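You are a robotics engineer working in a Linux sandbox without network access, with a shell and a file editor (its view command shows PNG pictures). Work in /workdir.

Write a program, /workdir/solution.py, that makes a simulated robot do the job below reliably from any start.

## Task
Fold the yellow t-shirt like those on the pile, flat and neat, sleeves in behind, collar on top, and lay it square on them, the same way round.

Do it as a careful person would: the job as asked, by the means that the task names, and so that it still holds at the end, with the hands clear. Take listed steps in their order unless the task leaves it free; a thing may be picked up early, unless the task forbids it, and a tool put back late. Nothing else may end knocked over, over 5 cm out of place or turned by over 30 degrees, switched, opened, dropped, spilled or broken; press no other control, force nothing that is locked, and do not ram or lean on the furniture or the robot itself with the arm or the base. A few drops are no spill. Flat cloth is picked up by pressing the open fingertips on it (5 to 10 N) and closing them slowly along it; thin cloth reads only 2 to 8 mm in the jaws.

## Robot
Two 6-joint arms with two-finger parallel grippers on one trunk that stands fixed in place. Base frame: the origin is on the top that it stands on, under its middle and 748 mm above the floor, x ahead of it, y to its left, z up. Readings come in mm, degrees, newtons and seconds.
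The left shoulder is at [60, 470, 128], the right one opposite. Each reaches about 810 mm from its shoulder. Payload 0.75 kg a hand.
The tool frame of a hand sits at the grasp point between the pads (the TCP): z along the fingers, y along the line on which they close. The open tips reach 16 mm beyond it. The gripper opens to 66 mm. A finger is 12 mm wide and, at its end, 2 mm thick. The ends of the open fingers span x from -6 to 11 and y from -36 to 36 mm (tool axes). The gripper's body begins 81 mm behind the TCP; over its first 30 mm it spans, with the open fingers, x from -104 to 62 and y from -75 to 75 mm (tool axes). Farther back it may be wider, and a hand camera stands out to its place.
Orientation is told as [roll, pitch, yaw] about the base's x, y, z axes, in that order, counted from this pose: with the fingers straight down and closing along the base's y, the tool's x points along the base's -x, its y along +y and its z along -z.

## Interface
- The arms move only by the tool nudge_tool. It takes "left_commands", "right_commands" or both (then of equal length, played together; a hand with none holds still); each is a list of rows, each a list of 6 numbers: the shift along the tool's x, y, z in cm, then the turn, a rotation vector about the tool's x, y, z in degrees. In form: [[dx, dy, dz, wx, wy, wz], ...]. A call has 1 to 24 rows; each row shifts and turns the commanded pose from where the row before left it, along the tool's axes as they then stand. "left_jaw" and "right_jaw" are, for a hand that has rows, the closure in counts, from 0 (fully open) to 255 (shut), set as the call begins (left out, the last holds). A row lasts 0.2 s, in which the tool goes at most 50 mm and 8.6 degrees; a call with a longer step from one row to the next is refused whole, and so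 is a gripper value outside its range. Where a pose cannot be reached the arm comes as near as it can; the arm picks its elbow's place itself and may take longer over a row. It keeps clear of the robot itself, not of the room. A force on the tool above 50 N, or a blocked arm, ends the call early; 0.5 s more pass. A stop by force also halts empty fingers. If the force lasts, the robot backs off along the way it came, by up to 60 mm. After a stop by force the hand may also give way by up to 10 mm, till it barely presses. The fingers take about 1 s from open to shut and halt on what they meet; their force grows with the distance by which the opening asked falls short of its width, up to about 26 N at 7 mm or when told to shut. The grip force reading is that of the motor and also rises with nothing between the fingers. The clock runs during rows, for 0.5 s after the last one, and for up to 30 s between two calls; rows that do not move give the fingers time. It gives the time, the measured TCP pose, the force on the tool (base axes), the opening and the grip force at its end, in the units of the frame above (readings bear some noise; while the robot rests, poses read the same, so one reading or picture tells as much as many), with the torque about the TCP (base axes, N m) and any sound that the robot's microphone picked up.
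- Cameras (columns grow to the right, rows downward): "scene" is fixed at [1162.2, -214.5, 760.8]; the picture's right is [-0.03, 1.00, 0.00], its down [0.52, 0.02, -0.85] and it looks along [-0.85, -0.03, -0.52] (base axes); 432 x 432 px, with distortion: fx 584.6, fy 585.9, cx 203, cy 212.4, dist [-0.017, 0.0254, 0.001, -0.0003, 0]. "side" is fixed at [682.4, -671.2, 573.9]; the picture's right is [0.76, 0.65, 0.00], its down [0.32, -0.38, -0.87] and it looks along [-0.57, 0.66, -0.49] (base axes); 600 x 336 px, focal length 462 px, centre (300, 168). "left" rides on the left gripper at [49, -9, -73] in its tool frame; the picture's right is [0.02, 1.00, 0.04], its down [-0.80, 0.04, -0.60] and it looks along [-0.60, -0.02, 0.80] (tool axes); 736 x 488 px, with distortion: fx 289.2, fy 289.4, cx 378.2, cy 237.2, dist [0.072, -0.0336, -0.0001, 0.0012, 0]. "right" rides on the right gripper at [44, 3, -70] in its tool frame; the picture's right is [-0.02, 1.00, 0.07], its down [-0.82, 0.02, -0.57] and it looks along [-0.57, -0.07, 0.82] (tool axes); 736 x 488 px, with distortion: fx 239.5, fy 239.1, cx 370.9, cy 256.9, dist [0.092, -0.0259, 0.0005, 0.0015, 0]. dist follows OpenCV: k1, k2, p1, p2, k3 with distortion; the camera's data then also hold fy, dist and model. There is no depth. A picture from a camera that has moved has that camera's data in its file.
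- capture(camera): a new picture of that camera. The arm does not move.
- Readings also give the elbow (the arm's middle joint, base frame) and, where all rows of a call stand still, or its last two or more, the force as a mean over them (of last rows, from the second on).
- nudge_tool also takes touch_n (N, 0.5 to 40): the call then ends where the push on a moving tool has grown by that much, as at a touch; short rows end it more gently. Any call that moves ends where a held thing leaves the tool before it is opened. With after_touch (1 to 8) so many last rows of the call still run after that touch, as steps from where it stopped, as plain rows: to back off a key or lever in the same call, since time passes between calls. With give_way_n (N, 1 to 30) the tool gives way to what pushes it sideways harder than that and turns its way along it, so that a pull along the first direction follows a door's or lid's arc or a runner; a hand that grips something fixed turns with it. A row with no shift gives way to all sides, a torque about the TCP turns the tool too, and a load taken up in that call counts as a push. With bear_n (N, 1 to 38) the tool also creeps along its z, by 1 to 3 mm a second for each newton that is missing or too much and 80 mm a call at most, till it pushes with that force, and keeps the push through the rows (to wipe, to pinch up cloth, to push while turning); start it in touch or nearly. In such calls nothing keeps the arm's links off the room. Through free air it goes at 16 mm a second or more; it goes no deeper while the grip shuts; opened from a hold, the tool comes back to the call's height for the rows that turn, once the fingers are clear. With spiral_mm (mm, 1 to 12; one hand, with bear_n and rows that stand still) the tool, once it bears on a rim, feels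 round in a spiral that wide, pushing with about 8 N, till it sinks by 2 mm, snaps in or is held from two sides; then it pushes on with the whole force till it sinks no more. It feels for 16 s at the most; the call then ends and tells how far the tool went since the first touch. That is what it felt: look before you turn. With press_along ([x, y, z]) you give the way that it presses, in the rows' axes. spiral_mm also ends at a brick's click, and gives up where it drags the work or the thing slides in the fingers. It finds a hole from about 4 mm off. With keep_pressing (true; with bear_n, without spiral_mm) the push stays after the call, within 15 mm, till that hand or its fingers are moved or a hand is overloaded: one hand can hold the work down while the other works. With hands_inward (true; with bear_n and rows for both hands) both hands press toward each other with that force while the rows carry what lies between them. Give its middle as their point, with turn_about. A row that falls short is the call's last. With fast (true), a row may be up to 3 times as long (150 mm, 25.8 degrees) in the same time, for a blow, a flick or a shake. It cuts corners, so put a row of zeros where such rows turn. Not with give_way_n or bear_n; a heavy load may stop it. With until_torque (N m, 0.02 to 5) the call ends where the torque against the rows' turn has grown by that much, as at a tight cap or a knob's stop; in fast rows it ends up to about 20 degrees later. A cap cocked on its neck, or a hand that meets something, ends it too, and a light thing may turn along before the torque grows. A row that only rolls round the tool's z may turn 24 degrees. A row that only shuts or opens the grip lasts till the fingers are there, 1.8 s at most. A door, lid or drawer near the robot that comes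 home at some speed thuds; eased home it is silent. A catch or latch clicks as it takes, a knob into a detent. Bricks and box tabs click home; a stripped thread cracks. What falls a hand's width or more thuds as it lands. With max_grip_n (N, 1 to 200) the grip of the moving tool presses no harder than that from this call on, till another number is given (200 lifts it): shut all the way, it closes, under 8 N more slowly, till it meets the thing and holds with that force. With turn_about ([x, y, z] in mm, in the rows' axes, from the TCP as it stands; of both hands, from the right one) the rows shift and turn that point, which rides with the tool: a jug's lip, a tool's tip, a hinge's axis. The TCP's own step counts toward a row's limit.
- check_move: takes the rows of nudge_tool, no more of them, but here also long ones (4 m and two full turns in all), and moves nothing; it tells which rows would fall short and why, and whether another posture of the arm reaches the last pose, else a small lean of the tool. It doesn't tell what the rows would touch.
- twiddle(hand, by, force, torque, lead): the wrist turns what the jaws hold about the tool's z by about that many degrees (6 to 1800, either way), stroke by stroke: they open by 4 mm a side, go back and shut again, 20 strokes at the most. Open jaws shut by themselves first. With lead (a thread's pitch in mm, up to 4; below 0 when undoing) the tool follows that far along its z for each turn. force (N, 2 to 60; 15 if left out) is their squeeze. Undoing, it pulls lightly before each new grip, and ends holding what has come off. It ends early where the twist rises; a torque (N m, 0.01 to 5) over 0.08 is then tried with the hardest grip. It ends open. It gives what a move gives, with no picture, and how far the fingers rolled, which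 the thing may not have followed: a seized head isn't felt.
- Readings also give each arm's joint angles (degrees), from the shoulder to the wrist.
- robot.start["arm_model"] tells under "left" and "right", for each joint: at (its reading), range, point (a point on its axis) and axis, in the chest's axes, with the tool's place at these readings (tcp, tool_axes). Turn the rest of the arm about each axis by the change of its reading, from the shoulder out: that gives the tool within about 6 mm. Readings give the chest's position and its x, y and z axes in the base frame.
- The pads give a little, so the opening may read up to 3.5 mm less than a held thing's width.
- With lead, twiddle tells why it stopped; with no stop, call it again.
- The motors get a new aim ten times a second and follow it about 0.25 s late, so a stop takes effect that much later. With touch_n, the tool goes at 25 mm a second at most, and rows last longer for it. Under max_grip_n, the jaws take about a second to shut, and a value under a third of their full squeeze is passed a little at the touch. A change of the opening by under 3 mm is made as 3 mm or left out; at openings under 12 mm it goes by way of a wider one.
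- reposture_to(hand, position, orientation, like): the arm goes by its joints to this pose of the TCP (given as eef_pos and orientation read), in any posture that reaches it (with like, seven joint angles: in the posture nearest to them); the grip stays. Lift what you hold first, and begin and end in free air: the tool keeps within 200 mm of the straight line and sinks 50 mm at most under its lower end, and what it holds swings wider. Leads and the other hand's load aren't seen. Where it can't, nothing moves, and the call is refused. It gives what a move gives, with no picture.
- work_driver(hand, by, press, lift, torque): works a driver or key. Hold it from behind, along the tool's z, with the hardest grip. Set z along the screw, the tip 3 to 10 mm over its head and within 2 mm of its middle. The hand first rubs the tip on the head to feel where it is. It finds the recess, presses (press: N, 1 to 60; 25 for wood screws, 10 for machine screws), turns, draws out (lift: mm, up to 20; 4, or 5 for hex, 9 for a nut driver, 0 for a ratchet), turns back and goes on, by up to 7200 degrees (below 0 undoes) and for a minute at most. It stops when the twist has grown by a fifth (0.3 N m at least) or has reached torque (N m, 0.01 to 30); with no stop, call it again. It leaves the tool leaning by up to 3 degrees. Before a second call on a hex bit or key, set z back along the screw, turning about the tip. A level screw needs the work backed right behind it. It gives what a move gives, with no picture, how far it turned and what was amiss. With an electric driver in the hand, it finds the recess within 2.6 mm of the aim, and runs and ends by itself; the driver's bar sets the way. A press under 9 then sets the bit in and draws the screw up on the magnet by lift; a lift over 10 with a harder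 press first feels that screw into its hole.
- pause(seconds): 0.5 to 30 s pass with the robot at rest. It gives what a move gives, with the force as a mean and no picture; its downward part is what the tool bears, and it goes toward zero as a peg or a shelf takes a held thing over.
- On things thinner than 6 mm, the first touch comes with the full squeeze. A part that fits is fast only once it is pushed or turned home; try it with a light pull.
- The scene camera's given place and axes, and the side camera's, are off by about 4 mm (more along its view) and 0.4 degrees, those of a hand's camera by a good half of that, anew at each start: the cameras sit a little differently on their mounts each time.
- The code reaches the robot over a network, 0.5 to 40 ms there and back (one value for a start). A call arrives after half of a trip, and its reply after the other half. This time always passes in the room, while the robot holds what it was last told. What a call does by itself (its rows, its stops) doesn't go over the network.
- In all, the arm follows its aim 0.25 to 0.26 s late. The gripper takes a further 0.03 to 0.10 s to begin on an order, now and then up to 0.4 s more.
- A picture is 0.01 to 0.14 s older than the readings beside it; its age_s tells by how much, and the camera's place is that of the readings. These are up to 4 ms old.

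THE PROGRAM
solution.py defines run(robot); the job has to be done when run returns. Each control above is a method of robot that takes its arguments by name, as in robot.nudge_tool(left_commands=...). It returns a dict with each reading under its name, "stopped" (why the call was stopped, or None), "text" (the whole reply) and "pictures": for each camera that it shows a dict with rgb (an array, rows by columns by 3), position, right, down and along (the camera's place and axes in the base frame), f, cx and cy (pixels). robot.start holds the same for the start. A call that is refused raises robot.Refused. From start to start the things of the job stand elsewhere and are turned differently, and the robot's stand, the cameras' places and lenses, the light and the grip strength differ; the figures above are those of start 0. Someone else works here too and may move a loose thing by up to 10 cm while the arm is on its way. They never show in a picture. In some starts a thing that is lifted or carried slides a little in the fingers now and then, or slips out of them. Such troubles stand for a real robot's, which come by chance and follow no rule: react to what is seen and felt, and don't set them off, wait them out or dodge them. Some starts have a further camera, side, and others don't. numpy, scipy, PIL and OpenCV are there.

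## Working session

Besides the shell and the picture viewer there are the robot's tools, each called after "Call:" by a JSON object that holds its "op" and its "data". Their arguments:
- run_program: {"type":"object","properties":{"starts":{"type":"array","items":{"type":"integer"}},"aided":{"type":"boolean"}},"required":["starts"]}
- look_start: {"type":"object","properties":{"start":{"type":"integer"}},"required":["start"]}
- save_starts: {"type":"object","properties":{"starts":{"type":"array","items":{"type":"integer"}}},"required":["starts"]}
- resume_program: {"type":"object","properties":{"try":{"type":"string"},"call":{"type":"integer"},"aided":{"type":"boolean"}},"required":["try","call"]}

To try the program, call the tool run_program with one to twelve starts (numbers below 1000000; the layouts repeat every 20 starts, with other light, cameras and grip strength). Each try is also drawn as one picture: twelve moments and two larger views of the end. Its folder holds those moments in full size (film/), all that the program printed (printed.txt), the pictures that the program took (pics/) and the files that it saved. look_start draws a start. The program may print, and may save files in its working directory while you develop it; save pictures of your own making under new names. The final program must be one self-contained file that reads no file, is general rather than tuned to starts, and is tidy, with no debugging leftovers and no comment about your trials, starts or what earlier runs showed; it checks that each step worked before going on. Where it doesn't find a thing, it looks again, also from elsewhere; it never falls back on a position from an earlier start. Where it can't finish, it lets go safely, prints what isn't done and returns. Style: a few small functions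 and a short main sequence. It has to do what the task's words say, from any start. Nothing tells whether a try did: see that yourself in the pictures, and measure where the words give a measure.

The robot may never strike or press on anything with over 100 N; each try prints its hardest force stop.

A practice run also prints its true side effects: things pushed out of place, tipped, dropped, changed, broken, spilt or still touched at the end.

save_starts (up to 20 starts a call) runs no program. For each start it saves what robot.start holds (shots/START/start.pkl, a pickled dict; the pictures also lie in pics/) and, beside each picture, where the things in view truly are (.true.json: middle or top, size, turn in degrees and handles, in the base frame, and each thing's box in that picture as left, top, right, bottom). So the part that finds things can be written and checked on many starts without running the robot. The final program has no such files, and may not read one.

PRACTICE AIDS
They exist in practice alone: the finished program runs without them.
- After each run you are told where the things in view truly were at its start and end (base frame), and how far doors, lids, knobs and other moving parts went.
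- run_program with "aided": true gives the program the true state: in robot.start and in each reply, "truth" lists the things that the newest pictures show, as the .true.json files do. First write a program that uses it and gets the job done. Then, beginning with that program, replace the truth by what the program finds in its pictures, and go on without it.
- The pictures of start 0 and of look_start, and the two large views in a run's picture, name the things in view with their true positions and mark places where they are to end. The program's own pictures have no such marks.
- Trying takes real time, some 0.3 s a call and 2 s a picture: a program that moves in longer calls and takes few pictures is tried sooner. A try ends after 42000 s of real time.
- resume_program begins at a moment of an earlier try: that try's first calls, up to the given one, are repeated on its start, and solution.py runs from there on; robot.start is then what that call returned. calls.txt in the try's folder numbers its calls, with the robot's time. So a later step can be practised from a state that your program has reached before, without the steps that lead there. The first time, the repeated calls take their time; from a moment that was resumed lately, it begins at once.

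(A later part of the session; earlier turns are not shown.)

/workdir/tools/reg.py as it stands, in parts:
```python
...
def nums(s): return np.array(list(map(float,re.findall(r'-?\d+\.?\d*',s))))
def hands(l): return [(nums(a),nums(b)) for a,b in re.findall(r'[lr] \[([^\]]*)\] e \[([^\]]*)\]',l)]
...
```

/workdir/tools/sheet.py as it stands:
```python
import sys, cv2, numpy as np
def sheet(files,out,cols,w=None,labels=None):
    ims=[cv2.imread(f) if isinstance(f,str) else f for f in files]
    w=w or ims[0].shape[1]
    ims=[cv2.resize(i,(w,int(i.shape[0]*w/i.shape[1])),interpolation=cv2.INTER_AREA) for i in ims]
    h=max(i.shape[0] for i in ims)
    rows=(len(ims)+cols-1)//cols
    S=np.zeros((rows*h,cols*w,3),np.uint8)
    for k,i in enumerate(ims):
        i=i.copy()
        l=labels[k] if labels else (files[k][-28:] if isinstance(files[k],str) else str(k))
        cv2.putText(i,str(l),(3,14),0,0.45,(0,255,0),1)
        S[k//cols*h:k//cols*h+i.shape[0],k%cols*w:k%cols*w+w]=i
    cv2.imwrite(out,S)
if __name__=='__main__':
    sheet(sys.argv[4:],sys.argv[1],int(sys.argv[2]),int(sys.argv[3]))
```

View /workdir/view/b.png

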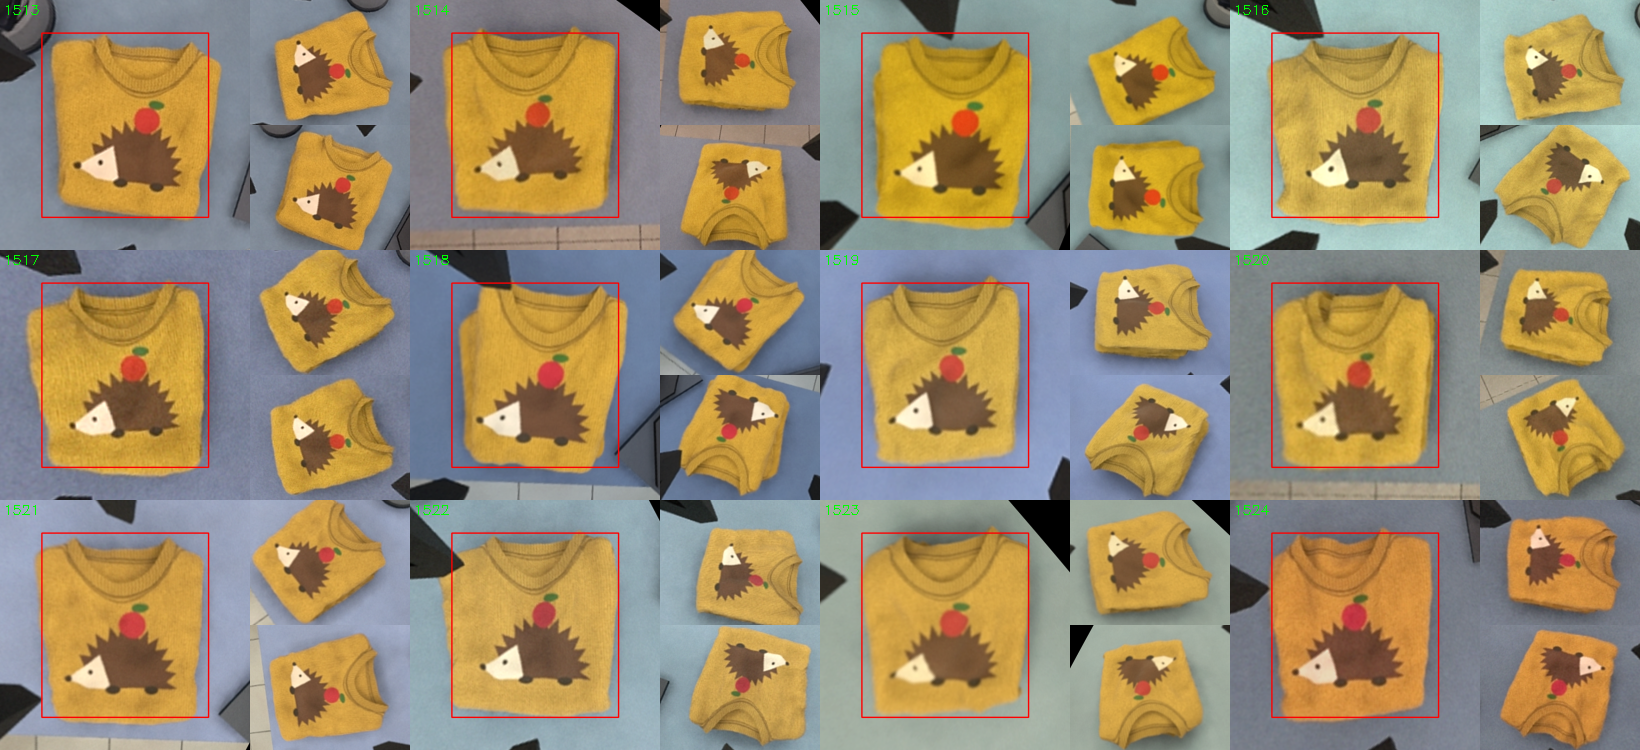

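```bash
cd /workdir && cat tools/final.py; ls runs/063_start1518/pics | tail -8
```

```text
"""rectify the last pile views of final-build runs; measure the outline in the frame of the pile as seen before"""
import sys,glob,re,os,json,cv2,numpy as np
sys.path.insert(0,'/workdir'); sys.path.insert(0,'/workdir/tools')
import solution as S
from sheet import sheet
from segcmp import pic,TIP,AX
from fake import truth
from scipy import ndimage
def view(f):
    v=S.View('left',pic(f),TIP,AX); k=json.load(open(f[:-4]+'.json'))
    v.pose=lambda e:(np.array(k['position']),np.array([k['right'],k['down'],k['along']]).T); v.bgr=cv2.imread(f); return v
def warp(v,P):
    eye,ax=v.pose(0); uv=np.nan_to_num(v.pixels((P-eye)@ax),nan=-9).astype(np.float32); im=cv2.remap(v.bgr,uv,None,2)
    return np.clip(im*(215/np.percentile(im.max(2),92)),0,255).astype(np.uint8)
ims=[];L=[]
for d in [d for r in sys.argv[1].split(',') for d in sorted(glob.glob(f'/workdir/runs/{r}_*'),key=lambda d:int(d.split('start')[1]))]:
    n=int(d.split('start')[1])
    if sys.argv[2:] and str(n) not in sys.argv[2:]: continue
    fs=[f for f in sorted(glob.glob(d+'/pics/*.png')) if f.endswith(('left.png','right.png'))]
    if os.path.exists(d+'/log.txt'): fs=fs[:-4]
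    last=max(i for i,f in enumerate(fs) if f.endswith('right.png'))
    if len(fs)-last<4: print(n,'no end views'); continue
    b,a=view(fs[last-3]),view(fs[-2]); z=truth(n)[1]['centre'][2]
    pb=S.Plan([b],0,z+4); P=truth(n)[1]; c=complex(*P['centre'][:2])
    g=S.CORNER+S.CELL*(np.arange(S.CELLS[0])[:,None]+1j*np.arange(S.CELLS[1])); pb.cells[abs(g-c)>230]=-1
    F=pb.search(S.FOLDED)[0]; pa=S.Plan([a],0,z+28)
    Lc=np.arange(135,-135,-.5)[:,None]+1j*np.arange(135,-135,-.5); W=F.at(Lc+303)
    m=ndimage.binary_fill_holes(pb.cloth(W)>0); lb,_=ndimage.label(m); q0=Lc[lb==lb[270,270]]
    m=ndimage.binary_fill_holes(pa.cloth(W)>0); lb,_=ndimage.label(m); m=lb==lb[270,270]; q=Lc[m]
    e=[q.real.max(),q.real.min(),q.imag.max(),q.imag.min()]; w=m.sum(1)/2; rows=np.flatnonzero(w)
    print(n,'size %d x %d'%(e[2]-e[3],e[0]-e[1]),'vs pile %+d x %+d'%(e[2]-e[3]-np.ptp(q0.imag),e[0]-e[1]-np.ptp(q0.real)),'edges c %+d f %+d l %+d r %+d'%(e[0]-q0.real.max(),q0.real.min()-e[1],e[2]-q0.imag.max(),q0.imag.min()-e[3]),'widths',w[rows[[70,len(rows)//2,-50]]],'fill %.2f'%(m.sum()/4/(e[2]-e[3])/(e[0]-e[1])),open(d+'/printed.txt').read().strip().replace('\n',' | '))
    im=warp(a,S.xyz(W,z+28)); cv2.rectangle(im,(90,71),(450,469),(0,0,255),2)
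    s=[]
    for f in (fs[-3],fs[-1]):
        v=view(f); eye,_=v.pose(0); dd=S.xyz(F.at(303),z+10)-eye; r=np.cross(dd,[0,0,1]); r/=np.linalg.norm(r); u=np.cross(dd,r); u/=np.linalg.norm(u); t=np.arange(-150,150,.6)
        s.append(cv2.resize(warp(v,eye+dd+t[None,:,None]*r+t[50:-50,None,None]*u),(160,125),interpolation=cv2.INTER_AREA))
    ims.append(np.hstack([cv2.resize(im,(250,250),interpolation=cv2.INTER_AREA),np.vstack(s)])); L.append(str(n))
sheet(ims,'/workdir/view/b.png',min(4,len(ims)),410,L)
130_right.json
130_right.png
158_left.json
158_left.png
160_left.json
160_left.png
162_left.json
162_left.png
```

```bash
cd /workdir && sed -e 's/(160,125)/(380,300)/; s/(250,250)/(600,600)/; s/min(4,len(ims)),410/2,900/; s#view/b.png#view/c.png#' tools/final.py > tools/big.py && python3 tools/big.py 063 1518 1520 1515 1524; python3 tools/strips.py 1518 1520 1515 1524
```

```text
1515 size 168 x 204 vs pile -1 x +15 edges c +3 f +12 l -8 r +7 widths [161.5 160.5 148. ] fill 0.84 
1518 size 179 x 202 vs pile +4 x +11 edges c +6 f +5 l -7 r +11 widths [168.5 163.5  89.5] fill 0.79 
1520 size 174 x 195 vs pile +0 x +5 edges c +5 f +0 l +0 r +0 widths [172. 168. 147.] fill 0.86 
1524 size 176 x 206 vs pile +4 x +17 edges c +11 f +6 l +6 r -2 widths [148.5 167.5 119. ] fill 0.81 
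```

View /workdir/view/c.png

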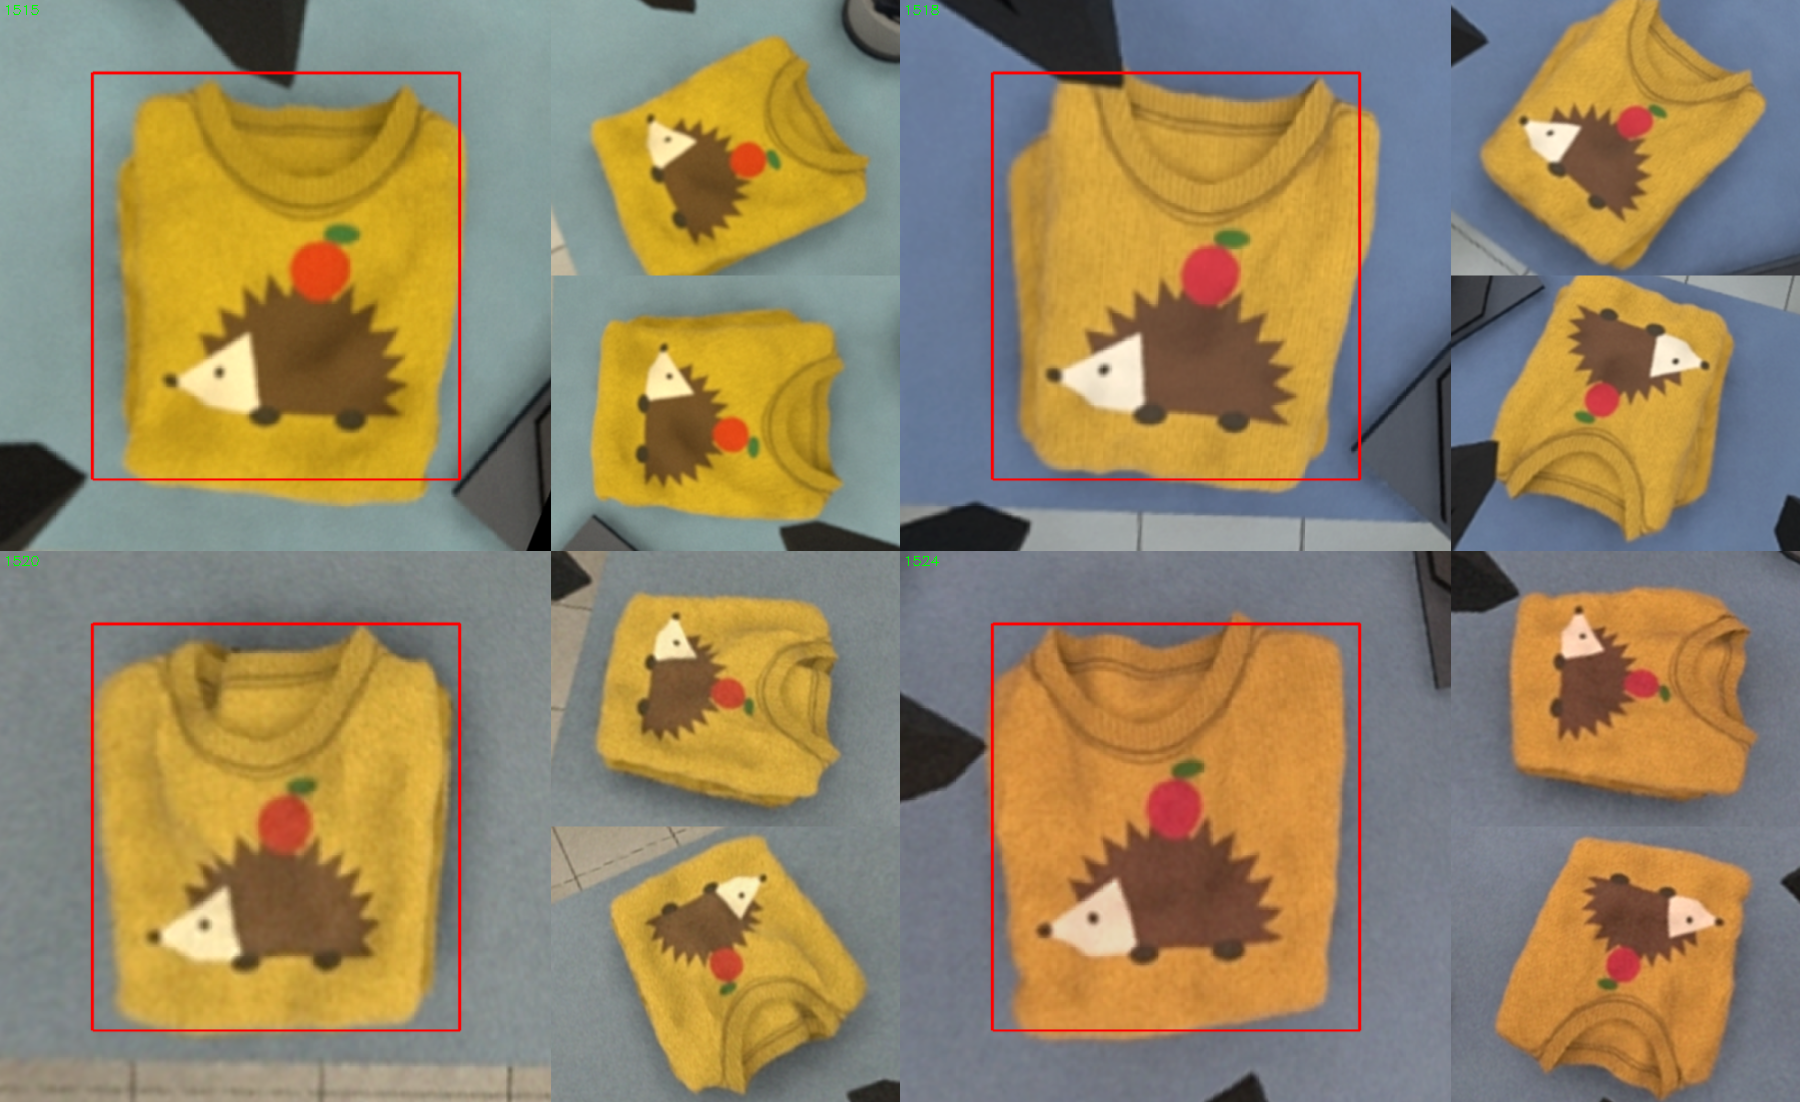

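View /workdir/view/a.png

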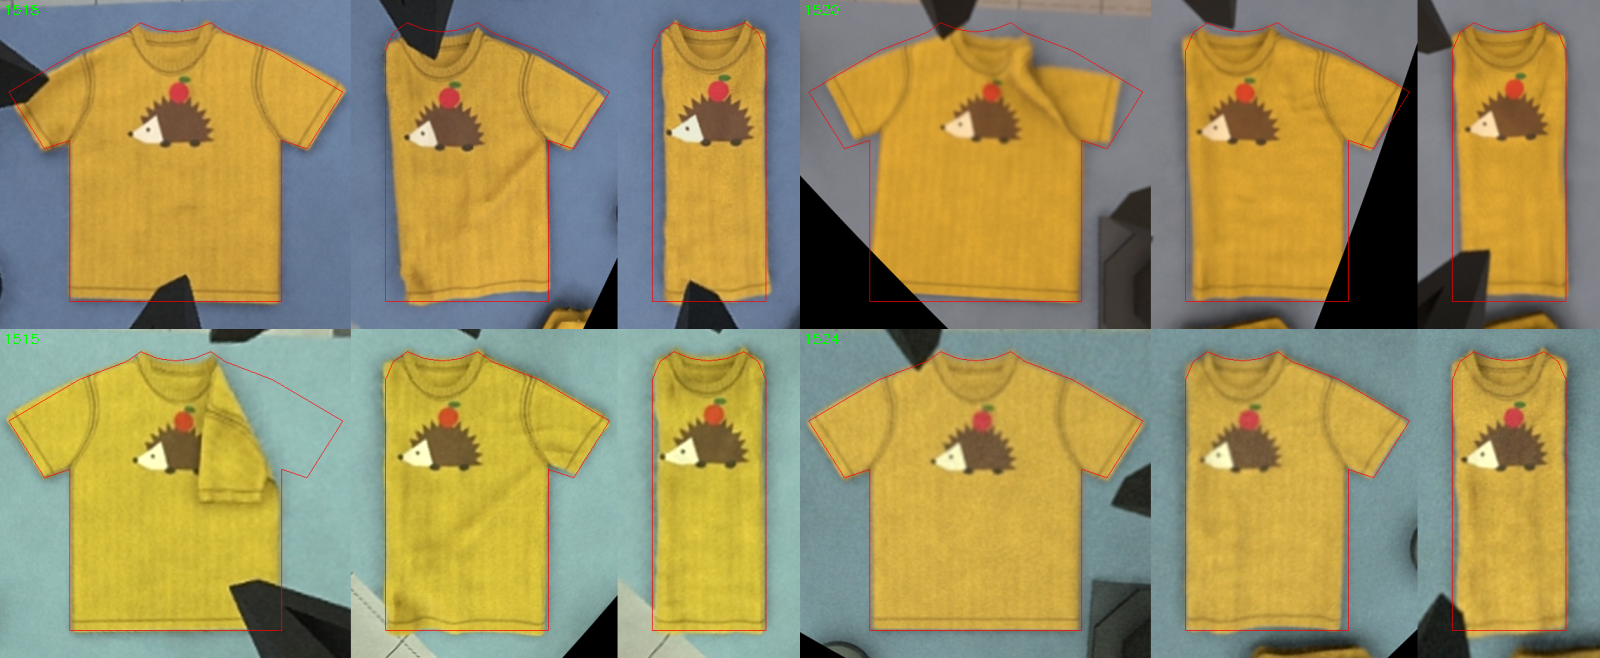

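Call:
{"op": "run_program", "data": {"starts": [1525,1526,1528,1529,1530,1531,1532,1533,1534,1535,1536,1537]}}

```text
start 1525: the program ran to its end; ended at 269 s after 107 calls; force stops 0; side effects: none; picture: runs/064_start1525/film.png
truly, at the start (base frame, mm): yellow t-shirt middle [420.0, -193.0, -3.0], its own corners (two of the hem, then the upper outer ends) [[228.0, -34.0, -4.0], [209.0, -333.0, -4.0], [435.0, -291.0, 16.0], [540.0, 23.0, -4.0]], the middle of its top edge [599.0, -213.0, -4.0], 98% lying open; folded yellow t-shirt middle [498.0, 201.0, 45.0], turned 91.0 degrees; folded yellow t-shirt middle [497.0, 193.0, 24.0], turned 92.0 degrees; folded yellow t-shirt middle [502.0, 200.0, 4.0], turned 89.0 degrees; price stand middle [112.0, 328.0, 50.0], turned 26.0 degrees
truly, at the end (base frame, mm): yellow t-shirt middle [510.0, 199.0, 68.0], its own corners (two of the hem, then the upper outer ends) [[425.0, 130.0, 67.0], [422.0, 231.0, 59.0], [490.0, 161.0, 68.0], [490.0, 266.0, 68.0]], the middle of its top edge [411.0, 188.0, 58.0], 26% lying open; price stand middle [112.0, 328.0, 50.0], turned 26.0 degrees; folded yellow t-shirt middle [498.0, 201.0, 45.0], turned 91.0 degrees; folded yellow t-shirt middle [497.0, 193.0, 24.0], turned 92.0 degrees; folded yellow t-shirt middle [502.0, 200.0, 4.0], turned 89.0 degrees

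start 1526: the program ran to its end; ended at 274 s after 112 calls; force stops 0; side effects: none; picture: runs/064_start1526/film.png
truly, at the start (base frame, mm): yellow t-shirt middle [303.0, -195.0, -1.0], its own corners (two of the hem, then the upper outer ends) [[90.0, -56.0, -1.0], [106.0, -356.0, -1.0], [416.0, -420.0, 0.0], [391.0, 40.0, 0.0]], the middle of its top edge [483.0, -186.0, -1.0], 100% lying open; folded yellow t-shirt middle [245.0, 167.0, 48.0], turned 73.0 degrees; folded yellow t-shirt middle [246.0, 164.0, 27.0], turned 74.0 degrees; folded yellow t-shirt middle [253.0, 168.0, 7.0], turned 71.0 degrees
truly, at the end (base frame, mm): yellow t-shirt middle [254.0, 166.0, 70.0], its own corners (two of the hem, then the upper outer ends) [[154.0, 138.0, 67.0], [204.0, 226.0, 71.0], [190.0, 150.0, 70.0], [222.0, 201.0, 64.0]], the middle of its top edge [159.0, 185.0, 60.0], 29% lying open; folded yellow t-shirt middle [245.0, 167.0, 48.0], turned 73.0 degrees; folded yellow t-shirt middle [246.0, 164.0, 27.0], turned 74.0 degrees; folded yellow t-shirt middle [253.0, 168.0, 7.0], turned 71.0 degrees

start 1528: the program ran to its end; ended at 326 s after 134 calls; force stops 0; side effects: none; picture: runs/064_start1528/film.png
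truly, at the start (base frame, mm): yellow t-shirt middle [348.0, -135.0, -5.0], its own corners (two of the hem, then the upper outer ends) [[98.0, -148.0, -6.0], [291.0, -372.0, -6.0], [576.0, -232.0, -6.0], [280.0, -76.0, 6.0]], the middle of its top edge [480.0, -8.0, -6.0], 94% lying open; folded yellow t-shirt middle [154.0, 187.0, 43.0], turned 118.0 degrees; folded yellow t-shirt middle [156.0, 183.0, 22.0], turned 119.0 degrees; folded yellow t-shirt middle [159.0, 192.0, 2.0], turned 117.0 degrees
truly, at the end (base frame, mm): yellow t-shirt middle [154.0, 196.0, 65.0], its own corners (two of the hem, then the upper outer ends) [[97.0, 126.0, 57.0], [71.0, 171.0, 61.0], [134.0, 134.0, 67.0], [102.0, 200.0, 67.0]], the middle of its top edge [60.0, 173.0, 60.0], 27% lying open; folded yellow t-shirt middle [154.0, 187.0, 43.0], turned 118.0 degrees; folded yellow t-shirt middle [156.0, 183.0, 22.0], turned 119.0 degrees; folded yellow t-shirt middle [159.0, 192.0, 2.0], turned 117.0 degrees

start 1529: the program ran to its end; ended at 294 s after 123 calls; force stops 0; side effects: none; picture: runs/064_start1529/film.png
truly, at the start (base frame, mm): yellow t-shirt middle [267.0, -215.0, -6.0], its own corners (two of the hem, then the upper outer ends) [[81.0, -43.0, -6.0], [47.0, -342.0, -5.0], [343.0, -456.0, -5.0], [394.0, 2.0, -5.0]], the middle of its top edge [447.0, -236.0, -6.0], 100% lying open; folded yellow t-shirt middle [347.0, 152.0, 43.0], turned 84.0 degrees; folded yellow t-shirt middle [345.0, 146.0, 22.0], turned 86.0 degrees; folded yellow t-shirt middle [351.0, 153.0, 2.0], turned 83.0 degrees
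truly, at the end (base frame, mm): yellow t-shirt middle [348.0, 149.0, 68.0], its own corners (two of the hem, then the upper outer ends) [[268.0, 137.0, 63.0], [278.0, 161.0, 60.0], [306.0, 118.0, 72.0], [309.0, 197.0, 75.0]], the middle of its top edge [253.0, 156.0, 55.0], 25% lying open; folded yellow t-shirt middle [355.0, 149.0, 43.0], turned 86.0 degrees; folded yellow t-shirt middle [345.0, 146.0, 22.0], turned 86.0 degrees; folded yellow t-shirt middle [351.0, 153.0, 2.0], turned 83.0 degrees

start 1530: the program ran to its end; ended at 313 s after 130 calls; force stops 0; side effects: none; picture: runs/064_start1530/film.png
truly, at the start (base frame, mm): yellow t-shirt middle [246.0, -187.0, -5.0], its own corners (two of the hem, then the upper outer ends) [[123.0, -175.0, 16.0], [41.0, -335.0, -5.0], [348.0, -411.0, -7.0], [339.0, 48.0, -6.0]], the middle of its top edge [424.0, -180.0, -7.0], 97% lying open; folded yellow t-shirt middle [263.0, 188.0, 42.0], turned 58.0 degrees; folded yellow t-shirt middle [265.0, 183.0, 22.0], turned 59.0 degrees; folded yellow t-shirt middle [273.0, 183.0, 1.0], turned 56.0 degrees
truly, at the end (base frame, mm): yellow t-shirt middle [258.0, 195.0, 68.0], its own corners (two of the hem, then the upper outer ends) [[174.0, 205.0, 55.0], [206.0, 240.0, 62.0], [190.0, 177.0, 71.0], [227.0, 271.0, 64.0]], the middle of its top edge [186.0, 252.0, 51.0], 25% lying open; folded yellow t-shirt middle [263.0, 188.0, 42.0], turned 58.0 degrees; folded yellow t-shirt middle [265.0, 183.0, 22.0], turned 59.0 degrees; folded yellow t-shirt middle [273.0, 183.0, 1.0], turned 56.0 degrees

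start 1531: the program ran to its end; ended at 276 s after 111 calls; force stops 0; side effects: none; picture: runs/064_start1531/film.png
truly, at the start (base frame, mm): yellow t-shirt middle [269.0, -163.0, 1.0], its own corners (two of the hem, then the upper outer ends) [[57.0, -32.0, 0.0], [79.0, -332.0, 0.0], [334.0, -273.0, 31.0], [358.0, 67.0, 0.0]], the middle of its top edge [449.0, -158.0, 0.0], 97% lying open; folded yellow t-shirt middle [298.0, 231.0, 49.0], turned 82.0 degrees; folded yellow t-shirt middle [298.0, 226.0, 28.0], turned 83.0 degrees; folded yellow t-shirt middle [305.0, 232.0, 8.0], turned 80.0 degrees
truly, at the end (base frame, mm): yellow t-shirt middle [301.0, 224.0, 74.0], its own corners (two of the hem, then the upper outer ends) [[206.0, 221.0, 63.0], [222.0, 242.0, 63.0], [265.0, 179.0, 79.0], [266.0, 266.0, 77.0]], the middle of its top edge [208.0, 239.0, 71.0], 26% lying open; folded yellow t-shirt middle [298.0, 231.0, 49.0], turned 82.0 degrees; folded yellow t-shirt middle [298.0, 226.0, 28.0], turned 83.0 degrees; folded yellow t-shirt middle [305.0, 232.0, 8.0], turned 80.0 degrees

start 1532: the program ran to its end; ended at 285 s after 118 calls; force stops 0; side effects: none; picture: runs/064_start1532/film.png
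truly, at the start (base frame, mm): yellow t-shirt middle [408.0, -163.0, -6.0], its own corners (two of the hem, then the upper outer ends) [[188.0, -36.0, -8.0], [222.0, -335.0, -7.0], [525.0, -357.0, -3.0], [484.0, 76.0, -7.0]], the middle of its top edge [587.0, -145.0, -8.0], 100% lying open; folded yellow t-shirt middle [376.0, 230.0, 41.0], turned 102.0 degrees; folded yellow t-shirt middle [376.0, 222.0, 21.0], turned 103.0 degrees; folded yellow t-shirt middle [380.0, 229.0, 1.0], turned 101.0 degrees
truly, at the end (base frame, mm): yellow t-shirt middle [378.0, 234.0, 65.0], its own corners (two of the hem, then the upper outer ends) [[306.0, 204.0, 56.0], [275.0, 255.0, 60.0], [336.0, 193.0, 75.0], [331.0, 267.0, 63.0]], the middle of its top edge [291.0, 216.0, 62.0], 25% lying open; folded yellow t-shirt middle [376.0, 230.0, 41.0], turned 102.0 degrees; folded yellow t-shirt middle [376.0, 222.0, 21.0], turned 103.0 degrees; folded yellow t-shirt middle [380.0, 229.0, 1.0], turned 101.0 degrees

start 1533: the program ran to its end; ended at 293 s after 121 calls; force stops 0; side effects: none; picture: runs/064_start1533/film.png
truly, at the start (base frame, mm): yellow t-shirt middle [338.0, -126.0, -6.0], its own corners (two of the hem, then the upper outer ends) [[83.0, -143.0, -6.0], [271.0, -233.0, 1.0], [558.0, -250.0, -7.0], [272.0, 112.0, -6.0]], the middle of its top edge [477.0, -20.0, -7.0], 96% lying open; folded yellow t-shirt middle [100.0, 198.0, 42.0], turned 108.0 degrees; folded yellow t-shirt middle [103.0, 195.0, 21.0], turned 109.0 degrees; folded yellow t-shirt middle [106.0, 203.0, 1.0], turned 107.0 degrees
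truly, at the end (base frame, mm): yellow t-shirt middle [106.0, 212.0, 64.0], its own corners (two of the hem, then the upper outer ends) [[31.0, 162.0, 56.0], [35.0, 226.0, 65.0], [65.0, 171.0, 70.0], [46.0, 204.0, 61.0]], the middle of its top edge [17.0, 194.0, 54.0], 29% lying open; folded yellow t-shirt middle [100.0, 198.0, 42.0], turned 108.0 degrees; folded yellow t-shirt middle [103.0, 195.0, 21.0], turned 109.0 degrees; folded yellow t-shirt middle [106.0, 203.0, 1.0], turned 107.0 degrees

start 1534: the program ran to its end; ended at 290 s after 116 calls; force stops 0; side effects: none; picture: runs/064_start1534/film.png
truly, at the start (base frame, mm): yellow t-shirt middle [292.0, -193.0, -1.0], its own corners (two of the hem, then the upper outer ends) [[83.0, -48.0, -1.0], [91.0, -349.0, 0.0], [400.0, -420.0, 0.0], [387.0, 40.0, 0.0]], the middle of its top edge [472.0, -187.0, -1.0], 100% lying open; folded yellow t-shirt middle [355.0, 187.0, 48.0], turned 90.0 degrees; folded yellow t-shirt middle [353.0, 183.0, 27.0], turned 92.0 degrees; folded yellow t-shirt middle [359.0, 189.0, 7.0], turned 89.0 degrees
truly, at the end (base frame, mm): yellow t-shirt middle [353.0, 189.0, 73.0], its own corners (two of the hem, then the upper outer ends) [[268.0, 171.0, 65.0], [265.0, 196.0, 70.0], [316.0, 138.0, 81.0], [320.0, 240.0, 69.0]], the middle of its top edge [255.0, 188.0, 65.0], 26% lying open; folded yellow t-shirt middle [355.0, 188.0, 48.0], turned 90.0 degrees; folded yellow t-shirt middle [353.0, 183.0, 27.0], turned 92.0 degrees; folded yellow t-shirt middle [359.0, 189.0, 7.0], turned 89.0 degrees

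start 1535: the program ran to its end; ended at 291 s after 121 calls; force stops 0; side effects: none; picture: runs/064_start1535/film.png
truly, at the start (base frame, mm): yellow t-shirt middle [334.0, -138.0, -6.0], its own corners (two of the hem, then the upper outer ends) [[92.0, -151.0, -8.0], [278.0, -386.0, -7.0], [356.0, -171.0, 6.0], [285.0, 101.0, -7.0]], the middle of its top edge [487.0, -35.0, -8.0], 92% lying open; folded yellow t-shirt middle [140.0, 198.0, 41.0], turned 131.0 degrees; folded yellow t-shirt middle [145.0, 192.0, 21.0], turned 133.0 degrees; folded yellow t-shirt middle [143.0, 201.0, 1.0], turned 130.0 degrees
truly, at the end (base frame, mm): yellow t-shirt middle [149.0, 208.0, 64.0], its own corners (two of the hem, then the upper outer ends) [[103.0, 129.0, 57.0], [66.0, 177.0, 60.0], [139.0, 157.0, 70.0], [126.0, 204.0, 57.0]], the middle of its top edge [80.0, 146.0, 53.0], 27% lying open; folded yellow t-shirt middle [141.0, 199.0, 41.0], turned 132.0 degrees; folded yellow t-shirt middle [145.0, 192.0, 21.0], turned 133.0 degrees; folded yellow t-shirt middle [143.0, 201.0, 1.0], turned 130.0 degrees

start 1536: the program ran to its end; ended at 267 s after 107 calls; force stops 0; side effects: none; picture: runs/064_start1536/film.png
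truly, at the start (base frame, mm): yellow t-shirt middle [295.0, -188.0, -3.0], its own corners (two of the hem, then the upper outer ends) [[77.0, -56.0, -3.0], [104.0, -356.0, -2.0], [416.0, -409.0, -2.0], [375.0, 50.0, -2.0]], the middle of its top edge [474.0, -172.0, -3.0], 100% lying open; folded yellow t-shirt middle [182.0, 197.0, 46.0], turned 120.0 degrees; folded yellow t-shirt middle [185.0, 192.0, 25.0], turned 121.0 degrees; folded yellow t-shirt middle [187.0, 198.0, 5.0], turned 119.0 degrees
truly, at the end (base frame, mm): yellow t-shirt middle [189.0, 205.0, 68.0], its own corners (two of the hem, then the upper outer ends) [[126.0, 132.0, 63.0], [105.0, 193.0, 65.0], [175.0, 146.0, 73.0], [135.0, 219.0, 67.0]], the middle of its top edge [104.0, 157.0, 58.0], 27% lying open; folded yellow t-shirt middle [182.0, 197.0, 46.0], turned 120.0 degrees; folded yellow t-shirt middle [185.0, 192.0, 25.0], turned 121.0 degrees; folded yellow t-shirt middle [187.0, 198.0, 5.0], turned 119.0 degrees

start 1537: the program ran to its end; ended at 274 s after 110 calls; force stops 0; side effects: none; picture: runs/064_start1537/film.png
truly, at the start (base frame, mm): yellow t-shirt middle [290.0, -190.0, -2.0], its own corners (two of the hem, then the upper outer ends) [[80.0, -48.0, -3.0], [92.0, -349.0, -2.0], [401.0, -416.0, -2.0], [382.0, 44.0, -2.0]], the middle of its top edge [470.0, -183.0, -3.0], 100% lying open; folded yellow t-shirt middle [212.0, 150.0, 46.0], turned 119.0 degrees; folded yellow t-shirt middle [215.0, 146.0, 25.0], turned 120.0 degrees; folded yellow t-shirt middle [217.0, 152.0, 5.0], turned 117.0 degrees
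truly, at the end (base frame, mm): yellow t-shirt middle [219.0, 153.0, 71.0], its own corners (two of the hem, then the upper outer ends) [[160.0, 95.0, 64.0], [143.0, 125.0, 64.0], [204.0, 95.0, 75.0], [159.0, 168.0, 72.0]], the middle of its top edge [136.0, 96.0, 59.0], 27% lying open; folded yellow t-shirt middle [213.0, 153.0, 46.0], turned 118.0 degrees; folded yellow t-shirt middle [215.0, 146.0, 25.0], turned 120.0 degrees; folded yellow t-shirt middle [217.0, 152.0, 5.0], turned 117.0 degrees
```

```bash
cd /workdir && python3 tools/final.py 064; grep -H . runs/064_*/printed.txt | head -20
```

```text
1525 size 179 x 201 vs pile +11 x +14 edges c +5 f +9 l +11 r +0 widths [165. 160. 140.] fill 0.83 
1526 size 199 x 204 vs pile +25 x +17 edges c +9 f +8 l +12 r +13 widths [179.5 185.5 154.5] fill 0.79 
1528 size 174 x 194 vs pile +7 x +7 edges c +6 f +1 l -6 r +14 widths [174.5 164.  149.5] fill 0.86 
1529 size 173 x 198 vs pile +4 x +11 edges c +11 f +0 l +3 r +0 widths [166.5 165.5 149.5] fill 0.86 
1530 size 161 x 197 vs pile -8 x +9 edges c +16 f -7 l -6 r -1 widths [155.5 153.  148. ] fill 0.87 
1531 size 176 x 197 vs pile +6 x +10 edges c +12 f -2 l +10 r -3 widths [175.5 172.5 154. ] fill 0.84 
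1532 size 170 x 201 vs pile -5 x +8 edges c +7 f +1 l -9 r +4 widths [168.5 164.5 155. ] fill 0.84 
1533 size 193 x 202 vs pile +22 x +13 edges c +0 f +13 l +0 r +21 widths [166.  179.5 143.5] fill 0.78 
1534 size 170 x 202 vs pile +0 x +17 edges c +22 f -5 l -1 r +1 widths [162. 166. 154.] fill 0.87 
1535 size 181 x 198 vs pile +9 x +7 edges c +1 f +5 l +4 r +5 widths [179.5 172.5 160. ] fill 0.85 
1536 size 178 x 205 vs pile +6 x +13 edges c +5 f +8 l -1 r +7 widths [172.5 166.5 158. ] fill 0.84 
1537 size 174 x 206 vs pile +5 x +21 edges c +12 f +9 l +5 r +0 widths [152.5 165.5 146.5] fill 0.82 
```

View /workdir/view/b.png

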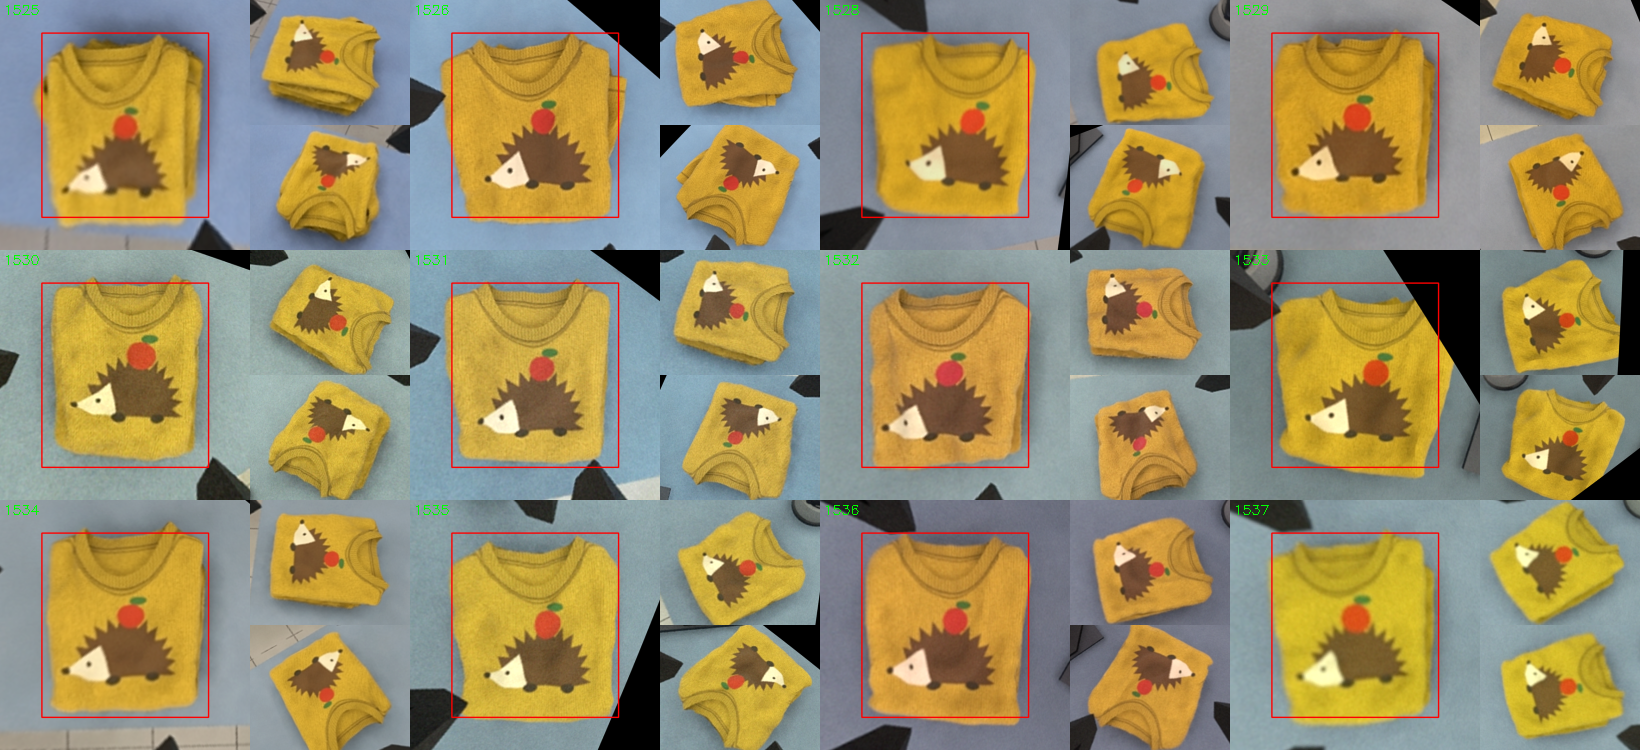

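```bash
cd /workdir && cat tools/reg.py; cat > tools/hem2.py <<'EOF'
import sys; sys.path[:0]=['tools','.']
from reg import *
rows=[]
for run in sys.argv[1:]:
  for d in sorted(glob.glob(f'runs/{run}_*')):
    try:
        L=open(d+'/log.txt').read().split('\n'); n=int(d.split('start')[1])
        i0=max(i for i,l in enumerate(L) if l.startswith('landing'))
        i2=max(i for i in range(i0) if L[i].startswith('   T')); ih,il=[i for i in range(i0,len(L)) if L[i].startswith('   T')][:2]
        sh=nums([l for l in L if l.startswith('shirt')][-1]); u=np.exp(1j*np.radians(sh[2]))
        def cs(i): c=nums(L[i])[:15].reshape(5,3); return c[:,0]+1j*c[:,1],c[:,2]
        q2=(cs(i2)[0]-complex(*sh[:2]))/u
        out=[]
        for i in (ih,il):
            (l,_),(r,_)=hands(L[i-1]); l,r=complex(*l[:2]),complex(*r[:2]); w=(r-l)/abs(r-l)/1j
            q,z=cs(i); out.append(((q-(l+r)/2)/w,z))
        pile=nums([x for x in L if x.startswith('pile')][-1])
        e=nums([x for x in L if x.startswith('edges 2')][-1])
        f=lambda q:'(%4d,%4d)'%(q.real,q.imag)
        rows.append((n%20,run,n,'table %4d %4d d%4d w%4d'%(q2[0].imag,q2[1].imag,(q2[0]-q2[1]).imag,e[3]+e[6]),'| hang',f(out[0][0][0]),f(out[0][0][1]),'d%4d'%(out[0][0][0]-out[0][0][1]).imag,'neck',f(out[0][0][4]),'z %3d %3d'%tuple(out[0][1][:2]-pile[6]),'| laid %4d %4d d%4d'%(out[1][0][0].imag,out[1][0][1].imag,(out[1][0][0]-out[1][0][1]).imag)))
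    except Exception as e: pass
for r in sorted(rows,key=lambda r:r[:3]): print('%2d'%r[0],*r[1:])
EOF
python3 tools/hem2.py 053 054 055 059 060 062
```

```text
import sys,glob,re,cv2,numpy as np
from scipy import ndimage
np.set_printoptions(precision=2,suppress=True,linewidth=200)
def nums(s): return np.array(list(map(float,re.findall(r'-?\d+\.?\d*',s))))
def hands(l): return [(nums(a),nums(b)) for a,b in re.findall(r'[lr] \[([^\]]*)\] e \[([^\]]*)\]',l)]
def mask(f,c):
    b,g,r=cv2.split(cv2.GaussianBlur(cv2.imread(f).astype(np.float32),(0,0),1)+6); y=np.log(g/b)
    m=ndimage.binary_fill_holes(y>0.45*np.percentile(y,90)); lb,_=ndimage.label(m); return lb==lb[c]
BAD=[]
def load(runs):
  R=[]
  for run in runs:
    for d in sorted(glob.glob(f'/workdir/runs/{run}_*')):
      try:
        L=open(d+'/log.txt').read().split('\n'); E=[l for l in L if l.startswith('END')]
        n=int(d.split('start')[1]); Ts=[i for i,l in enumerate(L) if l.startswith('   T')]; it=Ts[-2]; c=nums(L[it])[:15].reshape(5,3)
        (l,el),(r,er)=hands(L[it-1]); u=(r-l)/np.linalg.norm(r-l); H=(c-(l+r)/2)@u; w=np.cross(u,[0,0,1])
        (l2,el2),(r2,er2)=hands(L[Ts[-1]-1])
        i0=max(i for i,x in enumerate(L) if x.startswith('close')); ip=max(i for i in range(i0,it) if re.search(r'w \d\.\d',L[i]) and len(hands(L[i]))==2 and hands(L[i])[0][0][2]<30)
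        (pl,epl),(pr,epr)=hands(L[ip]); pu=(pr-pl)*[1,1,0]; pu/=np.linalg.norm(pu); pw=np.cross(pu,[0,0,1])
        e=nums(E[-1]); ed=nums([x for x in L if x.startswith('edges')][-1]); land=nums([x for x in L if x.startswith('landing')][-1]); st=nums([x for x in L if x.startswith('strip')][-1])
        C=e[2:10].reshape(4,2); e[2:10]=np.ravel([C[np.argmax(C@q)] for q in ((1,-1),(1,1),(-1,1),(-1,-1))])
        pile=nums([x for x in L if x.startswith('pile')][-1])
        m=mask(sorted(glob.glob(d+'/plan*shirt.png'))[-1],(300,270)); A=np.arange(20,356,5)
        S=np.array([[270-np.flatnonzero(m[440-a])[0],np.flatnonzero(m[440-a])[-1]-269] for a in A]); mid=(S[:,0]-S[:,1])/2
        up=np.polyfit(A[A>=200],mid[A>=200],1)[0]*170; lo=-np.polyfit(A[A<=200],mid[A<=200],1)[0]*170
        em=mask(d+'/end_top.png',(200,200)); F=np.array([[135-np.flatnonzero(em[2*(440-a)])[0]/2,np.flatnonzero(em[2*(440-a)])[-1]/2-134.5] for a in range(225,366,5)])
        R.append(dict(run=run,n=n,top=(e[3]+e[5])/2,low=(e[7]+e[9])/2,L=max(e[5],e[7]),Rr=-min(e[3],e[9]),hl=e[11],hr=e[13],hgl=H[0],hgr=H[1],wt=e[5]-e[3],wl=e[7]-e[9],pwl=float(re.findall(r"w (\S+)",L[it-1])[0]),pwr=float(re.findall(r"w (\S+)",L[it-1])[1]),neck=e[19],hem=(e[11]+e[13])/2,hangneck=H[4],hanghem=H[:2].mean(),perr=e[23],
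          dalong=(epr-epl)@pw,pdu=(epr+epl)@pu/2,dz=er[2]-el[2],du=(er+el)@u/2,dw=(er-el)@w,dz2=er2[2]-el2[2],du2=(er2+el2)@u/2,dw2=(er2-el2)@w,lean=land[1],short=land[3],outw=land[4],prnt=ed[2],up=up,lo=lo,
          turn=(np.degrees(np.arctan2(u[1],u[0])-np.arctan2(pu[1],pu[0]))+180)%360-180,px=pile[3],py=pile[4],pang=pile[2]%360,gap=np.linalg.norm(r-l),sang=st[3],
          shw=S[A>=300].sum(1).max(),hemw=S[A<=80].sum(1).max(),midw=S[A==200].sum(),FL=F[:,0].max(),FR=F[:,1].max()))
      except Exception as x: import traceback; BAD.append((d[-12:],traceback.extract_tb(x.__traceback__)[0].lineno))
  return R
def fit(R,y,X,show=True):
    runs=sorted({r['run'] for r in R}); A=np.array([[r[k] for k in X]+[r['run']==q for q in runs] for r in R],float); Y=np.array([r[y] for r in R])
    c=np.linalg.lstsq(A,Y,rcond=None)[0]; res=Y-A@c; s=np.sqrt((res**2).sum()/(len(Y)-A.shape[1]))
    if show: print(y,'sd %.1f'%s,{k:'%.2f±%.2f'%(v,e) for k,v,e in zip(X,c,s*np.sqrt(np.diag(np.linalg.pinv(A.T@A))))},c[len(X):].round())
    return s
if __name__=='__main__':
  R=[r for r in load(sys.argv[1:]) if abs(r['top'])<40 and abs(r['hem'])<50]; print(len(R))
  feats='dalong pdu dz du dw dz2 du2 dw2 lean short outw prnt up lo turn px py pang gap sang'.split()
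  for r in R: r['top0']=r['top']-r['perr']; r['low0']=r['low']-r['perr']; r['hem0']=r['hem']-r['perr']; r['neck0']=r['neck']-r['perr']
  for y in 'top top0 low low0 neck0 hem0 hangneck hanghem perr L Rr'.split():
    X=[]; s=fit(R,y,X,False); print('--',y,'sd %.1f'%s)
    while True:
        t,k=min((fit(R,y,X+[k],False),k) for k in feats+['shw','hemw']*(y[0]=='F') if k not in X)
        if t>s*0.965: break
        s=t; X.append(k)
    fit(R,y,X)
  print({k:'%.1f±%.1f'%(np.mean([r[k] for r in R]),np.std([r[k] for r in R])) for k in feats})
 1 055 1221 table   15  -25 d  40 w 154 | hang ( -22,   8) ( -13, -23) d  31 neck (  27,   1) z  28  19 | laid    2  -26 d  28
 1 059 1441 table   23  -21 d  45 w 152 | hang ( -17,   8) (   2, -25) d  33 neck (  33,  -3) z   9   8 | laid    9  -48 d  57
 1 062 1501 table   27  -27 d  54 w 157 | hang ( -11,  11) ( -19, -17) d  28 neck (  10,   0) z  26  30 | laid   18  -31 d  49
 2 055 1102 table    3   -9 d  13 w 145 | hang ( -32,  -2) (   8, -27) d  25 neck (  43, -47) z  27  26 | laid   -5  -28 d  23
 3 060 1463 table   23  -19 d  42 w 156 | hang (  -8,  41) (  -2, -27) d  69 neck (  34,  -7) z   5  28 | laid   39  -46 d  85
 4 055 1304 table   13   -1 d  14 w 141 | hang (  -9,  19) ( -11, -29) d  48 neck (  18, -10) z  20  32 | laid   12  -44 d  56
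 5 055 1305 table   25  -17 d  43 w 154 | hang ( -27,  25) (  -8, -16) d  42 neck (  46,  -4) z  20  37 | laid   33  -26 d  59
 5 059 1445 table   41  -34 d  75 w 163 | hang ( -23,  83) ( -12, -50) d 133 neck (  15,  -4) z  19  22 | laid   83  -78 d 162
 5 060 1305 table   26  -18 d  44 w 158 | hang ( -25,  53) (  -3, -46) d 100 neck (  35,  -8) z  11  27 | laid   50  -59 d 110
 5 060 1445 table   27  -34 d  61 w 153 | hang ( -10,  32) (  -5, -38) d  71 neck (  19, -10) z  19  21 | laid   25  -59 d  85
 5 060 1465 table    5  -36 d  41 w 146 | hang ( -19,  29) (  -7, -24) d  53 neck (  22,   0) z  11  13 | laid   31  -33 d  64
 5 060 1485 table    9  -33 d  43 w 142 | hang (  -7,  20) (   1, -15) d  35 neck (  28, -19) z  21  29 | laid   15  -25 d  41
 5 062 1505 table   18  -18 d  37 w 153 | hang ( -18,  41) (  -3,  -3) d  45 neck (  35, -25) z  13  28 | laid   33  -32 d  65
 6 059 1446 table   30  -17 d  48 w 157 | hang ( -14,  19) (  -9,   4) d  15 neck (  39,   0) z  13  40 | laid   11   -5 d  16
 6 062 1446 table   26  -21 d  48 w 157 | hang ( -24,  24) (   2, -22) d  46 neck (  10,  11) z  18  26 | laid   16  -29 d  46
 6 062 1506 table   34  -20 d  54 w 162 | hang ( -15,  35) (  -4, -56) d  92 neck (  26,   0) z  17  24 | laid   39  -76 d 115
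 8 059 1428 table   17  -12 d  30 w 152 | hang (  -4,  -8) ( -29,  -5) d  -2 neck (  42, -35) z  27  23 | laid   -7  -22 d  14
 8 062 1428 table    6   -5 d  12 w 141 | hang ( -21,  -2) (  -4, -14) d  11 neck (  45, -30) z  25  21 | laid   -4  -32 d  27
 9 062 1509 table   31   -5 d  36 w 145 | hang ( -21,   0) (  -3, -20) d  20 neck (  -8,  -4) z  34  34 | laid    6  -46 d  52
10 055 1110 table   17    8 d   9 w 137 | hang (  -7,   0) ( -15, -11) d  11 neck (   4, -28) z  21  20 | laid   12  -21 d  34
10 062 1510 table   12    0 d  13 w 142 | hang ( -25, -19) ( -12, -31) d  12 neck (   9, -27) z  31  33 | laid  -11  -47 d  36
12 055 1312 table    9  -12 d  21 w 146 | hang ( -12,  42) ( -16, -24) d  67 neck (  47, -14) z   4  10 | laid   47  -38 d  85
12 060 1472 table   16  -19 d  35 w 154 | hang ( -11,  -2) (  -3, -20) d  18 neck (  68, -31) z  13  20 | laid    7  -18 d  25
13 055 1213 table   24  -24 d  48 w 152 | hang (   1,  20) ( -19, -47) d  67 neck (  30,   2) z  16  22 | laid   17  -70 d  87
15 062 1415 table   27  -20 d  48 w 161 | hang ( -13,  18) ( -44, -24) d  42 neck (  15, -34) z   9  25 | laid   45  -35 d  81
16 055 1216 table   36  -30 d  67 w 167 | hang ( -17,  19) ( -17, -22) d  41 neck (  19,   2) z  26  33 | laid   18  -34 d  53
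16 062 1436 table    7  -15 d  22 w 147 | hang ( -17, -12) (  -3, -22) d  10 neck (  32, -18) z  23  26 | laid    1  -34 d  36
17 055 1317 table    8   -6 d  14 w 136 | hang ( -26,  12) ( -20, -11) d  23 neck (   4,  22) z  36  24 | laid    6  -34 d  41
17 059 1457 table   29  -14 d  44 w 153 | hang ( -43,  16) ( -15,  -3) d  20 neck (  11,  23) z  36  26 | laid    9  -20 d  30
17 062 1457 table   38    1 d  36 w 148 | hang ( -18,  17) ( -18,  -5) d  23 neck (  18,  11) z  27  23 | laid    7  -13 d  20
18 059 1438 table   23   -9 d  33 w 149 | hang (  -4,  28) ( -13, -22) d  51 neck (  34,  -2) z  17  11 | laid   29  -33 d  63
19 055 1219 table   10   -4 d  15 w 140 | hang ( -12,  21) (  -2, -22) d  44 neck (  21,  -7) z  30  25 | laid    7  -34 d  41
19 059 1419 table   10  -22 d  33 w 152 | hang ( -19,  33) (  -7, -30) d  64 neck (  13, -33) z  21  16 | laid   17  -52 d  70
19 059 1459 table    8   -5 d  14 w 142 | hang ( -19,  14) ( -20, -55) d  69 neck (  15, -11) z  22  10 | laid  -10  -87 d  76
19 060 1219 table   10   -9 d  20 w 144 | hang ( -10,  10) (  -4, -45) d  55 neck (  51,  -6) z  17  15 | laid   11  -65 d  77
19 060 1459 table    9  -21 d  30 w 148 | hang (   0,  15) ( -32, -58) d  73 neck (   8, -14) z  16  14 | laid   13  -80 d  94
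19 060 1479 table    3  -12 d  16 w 148 | hang (  -7,   7) ( -10,  -7) d  14 neck (  39,   1) z  19  23 | laid   10  -33 d  44
19 060 1499 table   13  -24 d  37 w 152 | hang (  -7,  31) (  -2, -23) d  55 neck (  23,   3) z  31  20 | laid    7  -55 d  62
```

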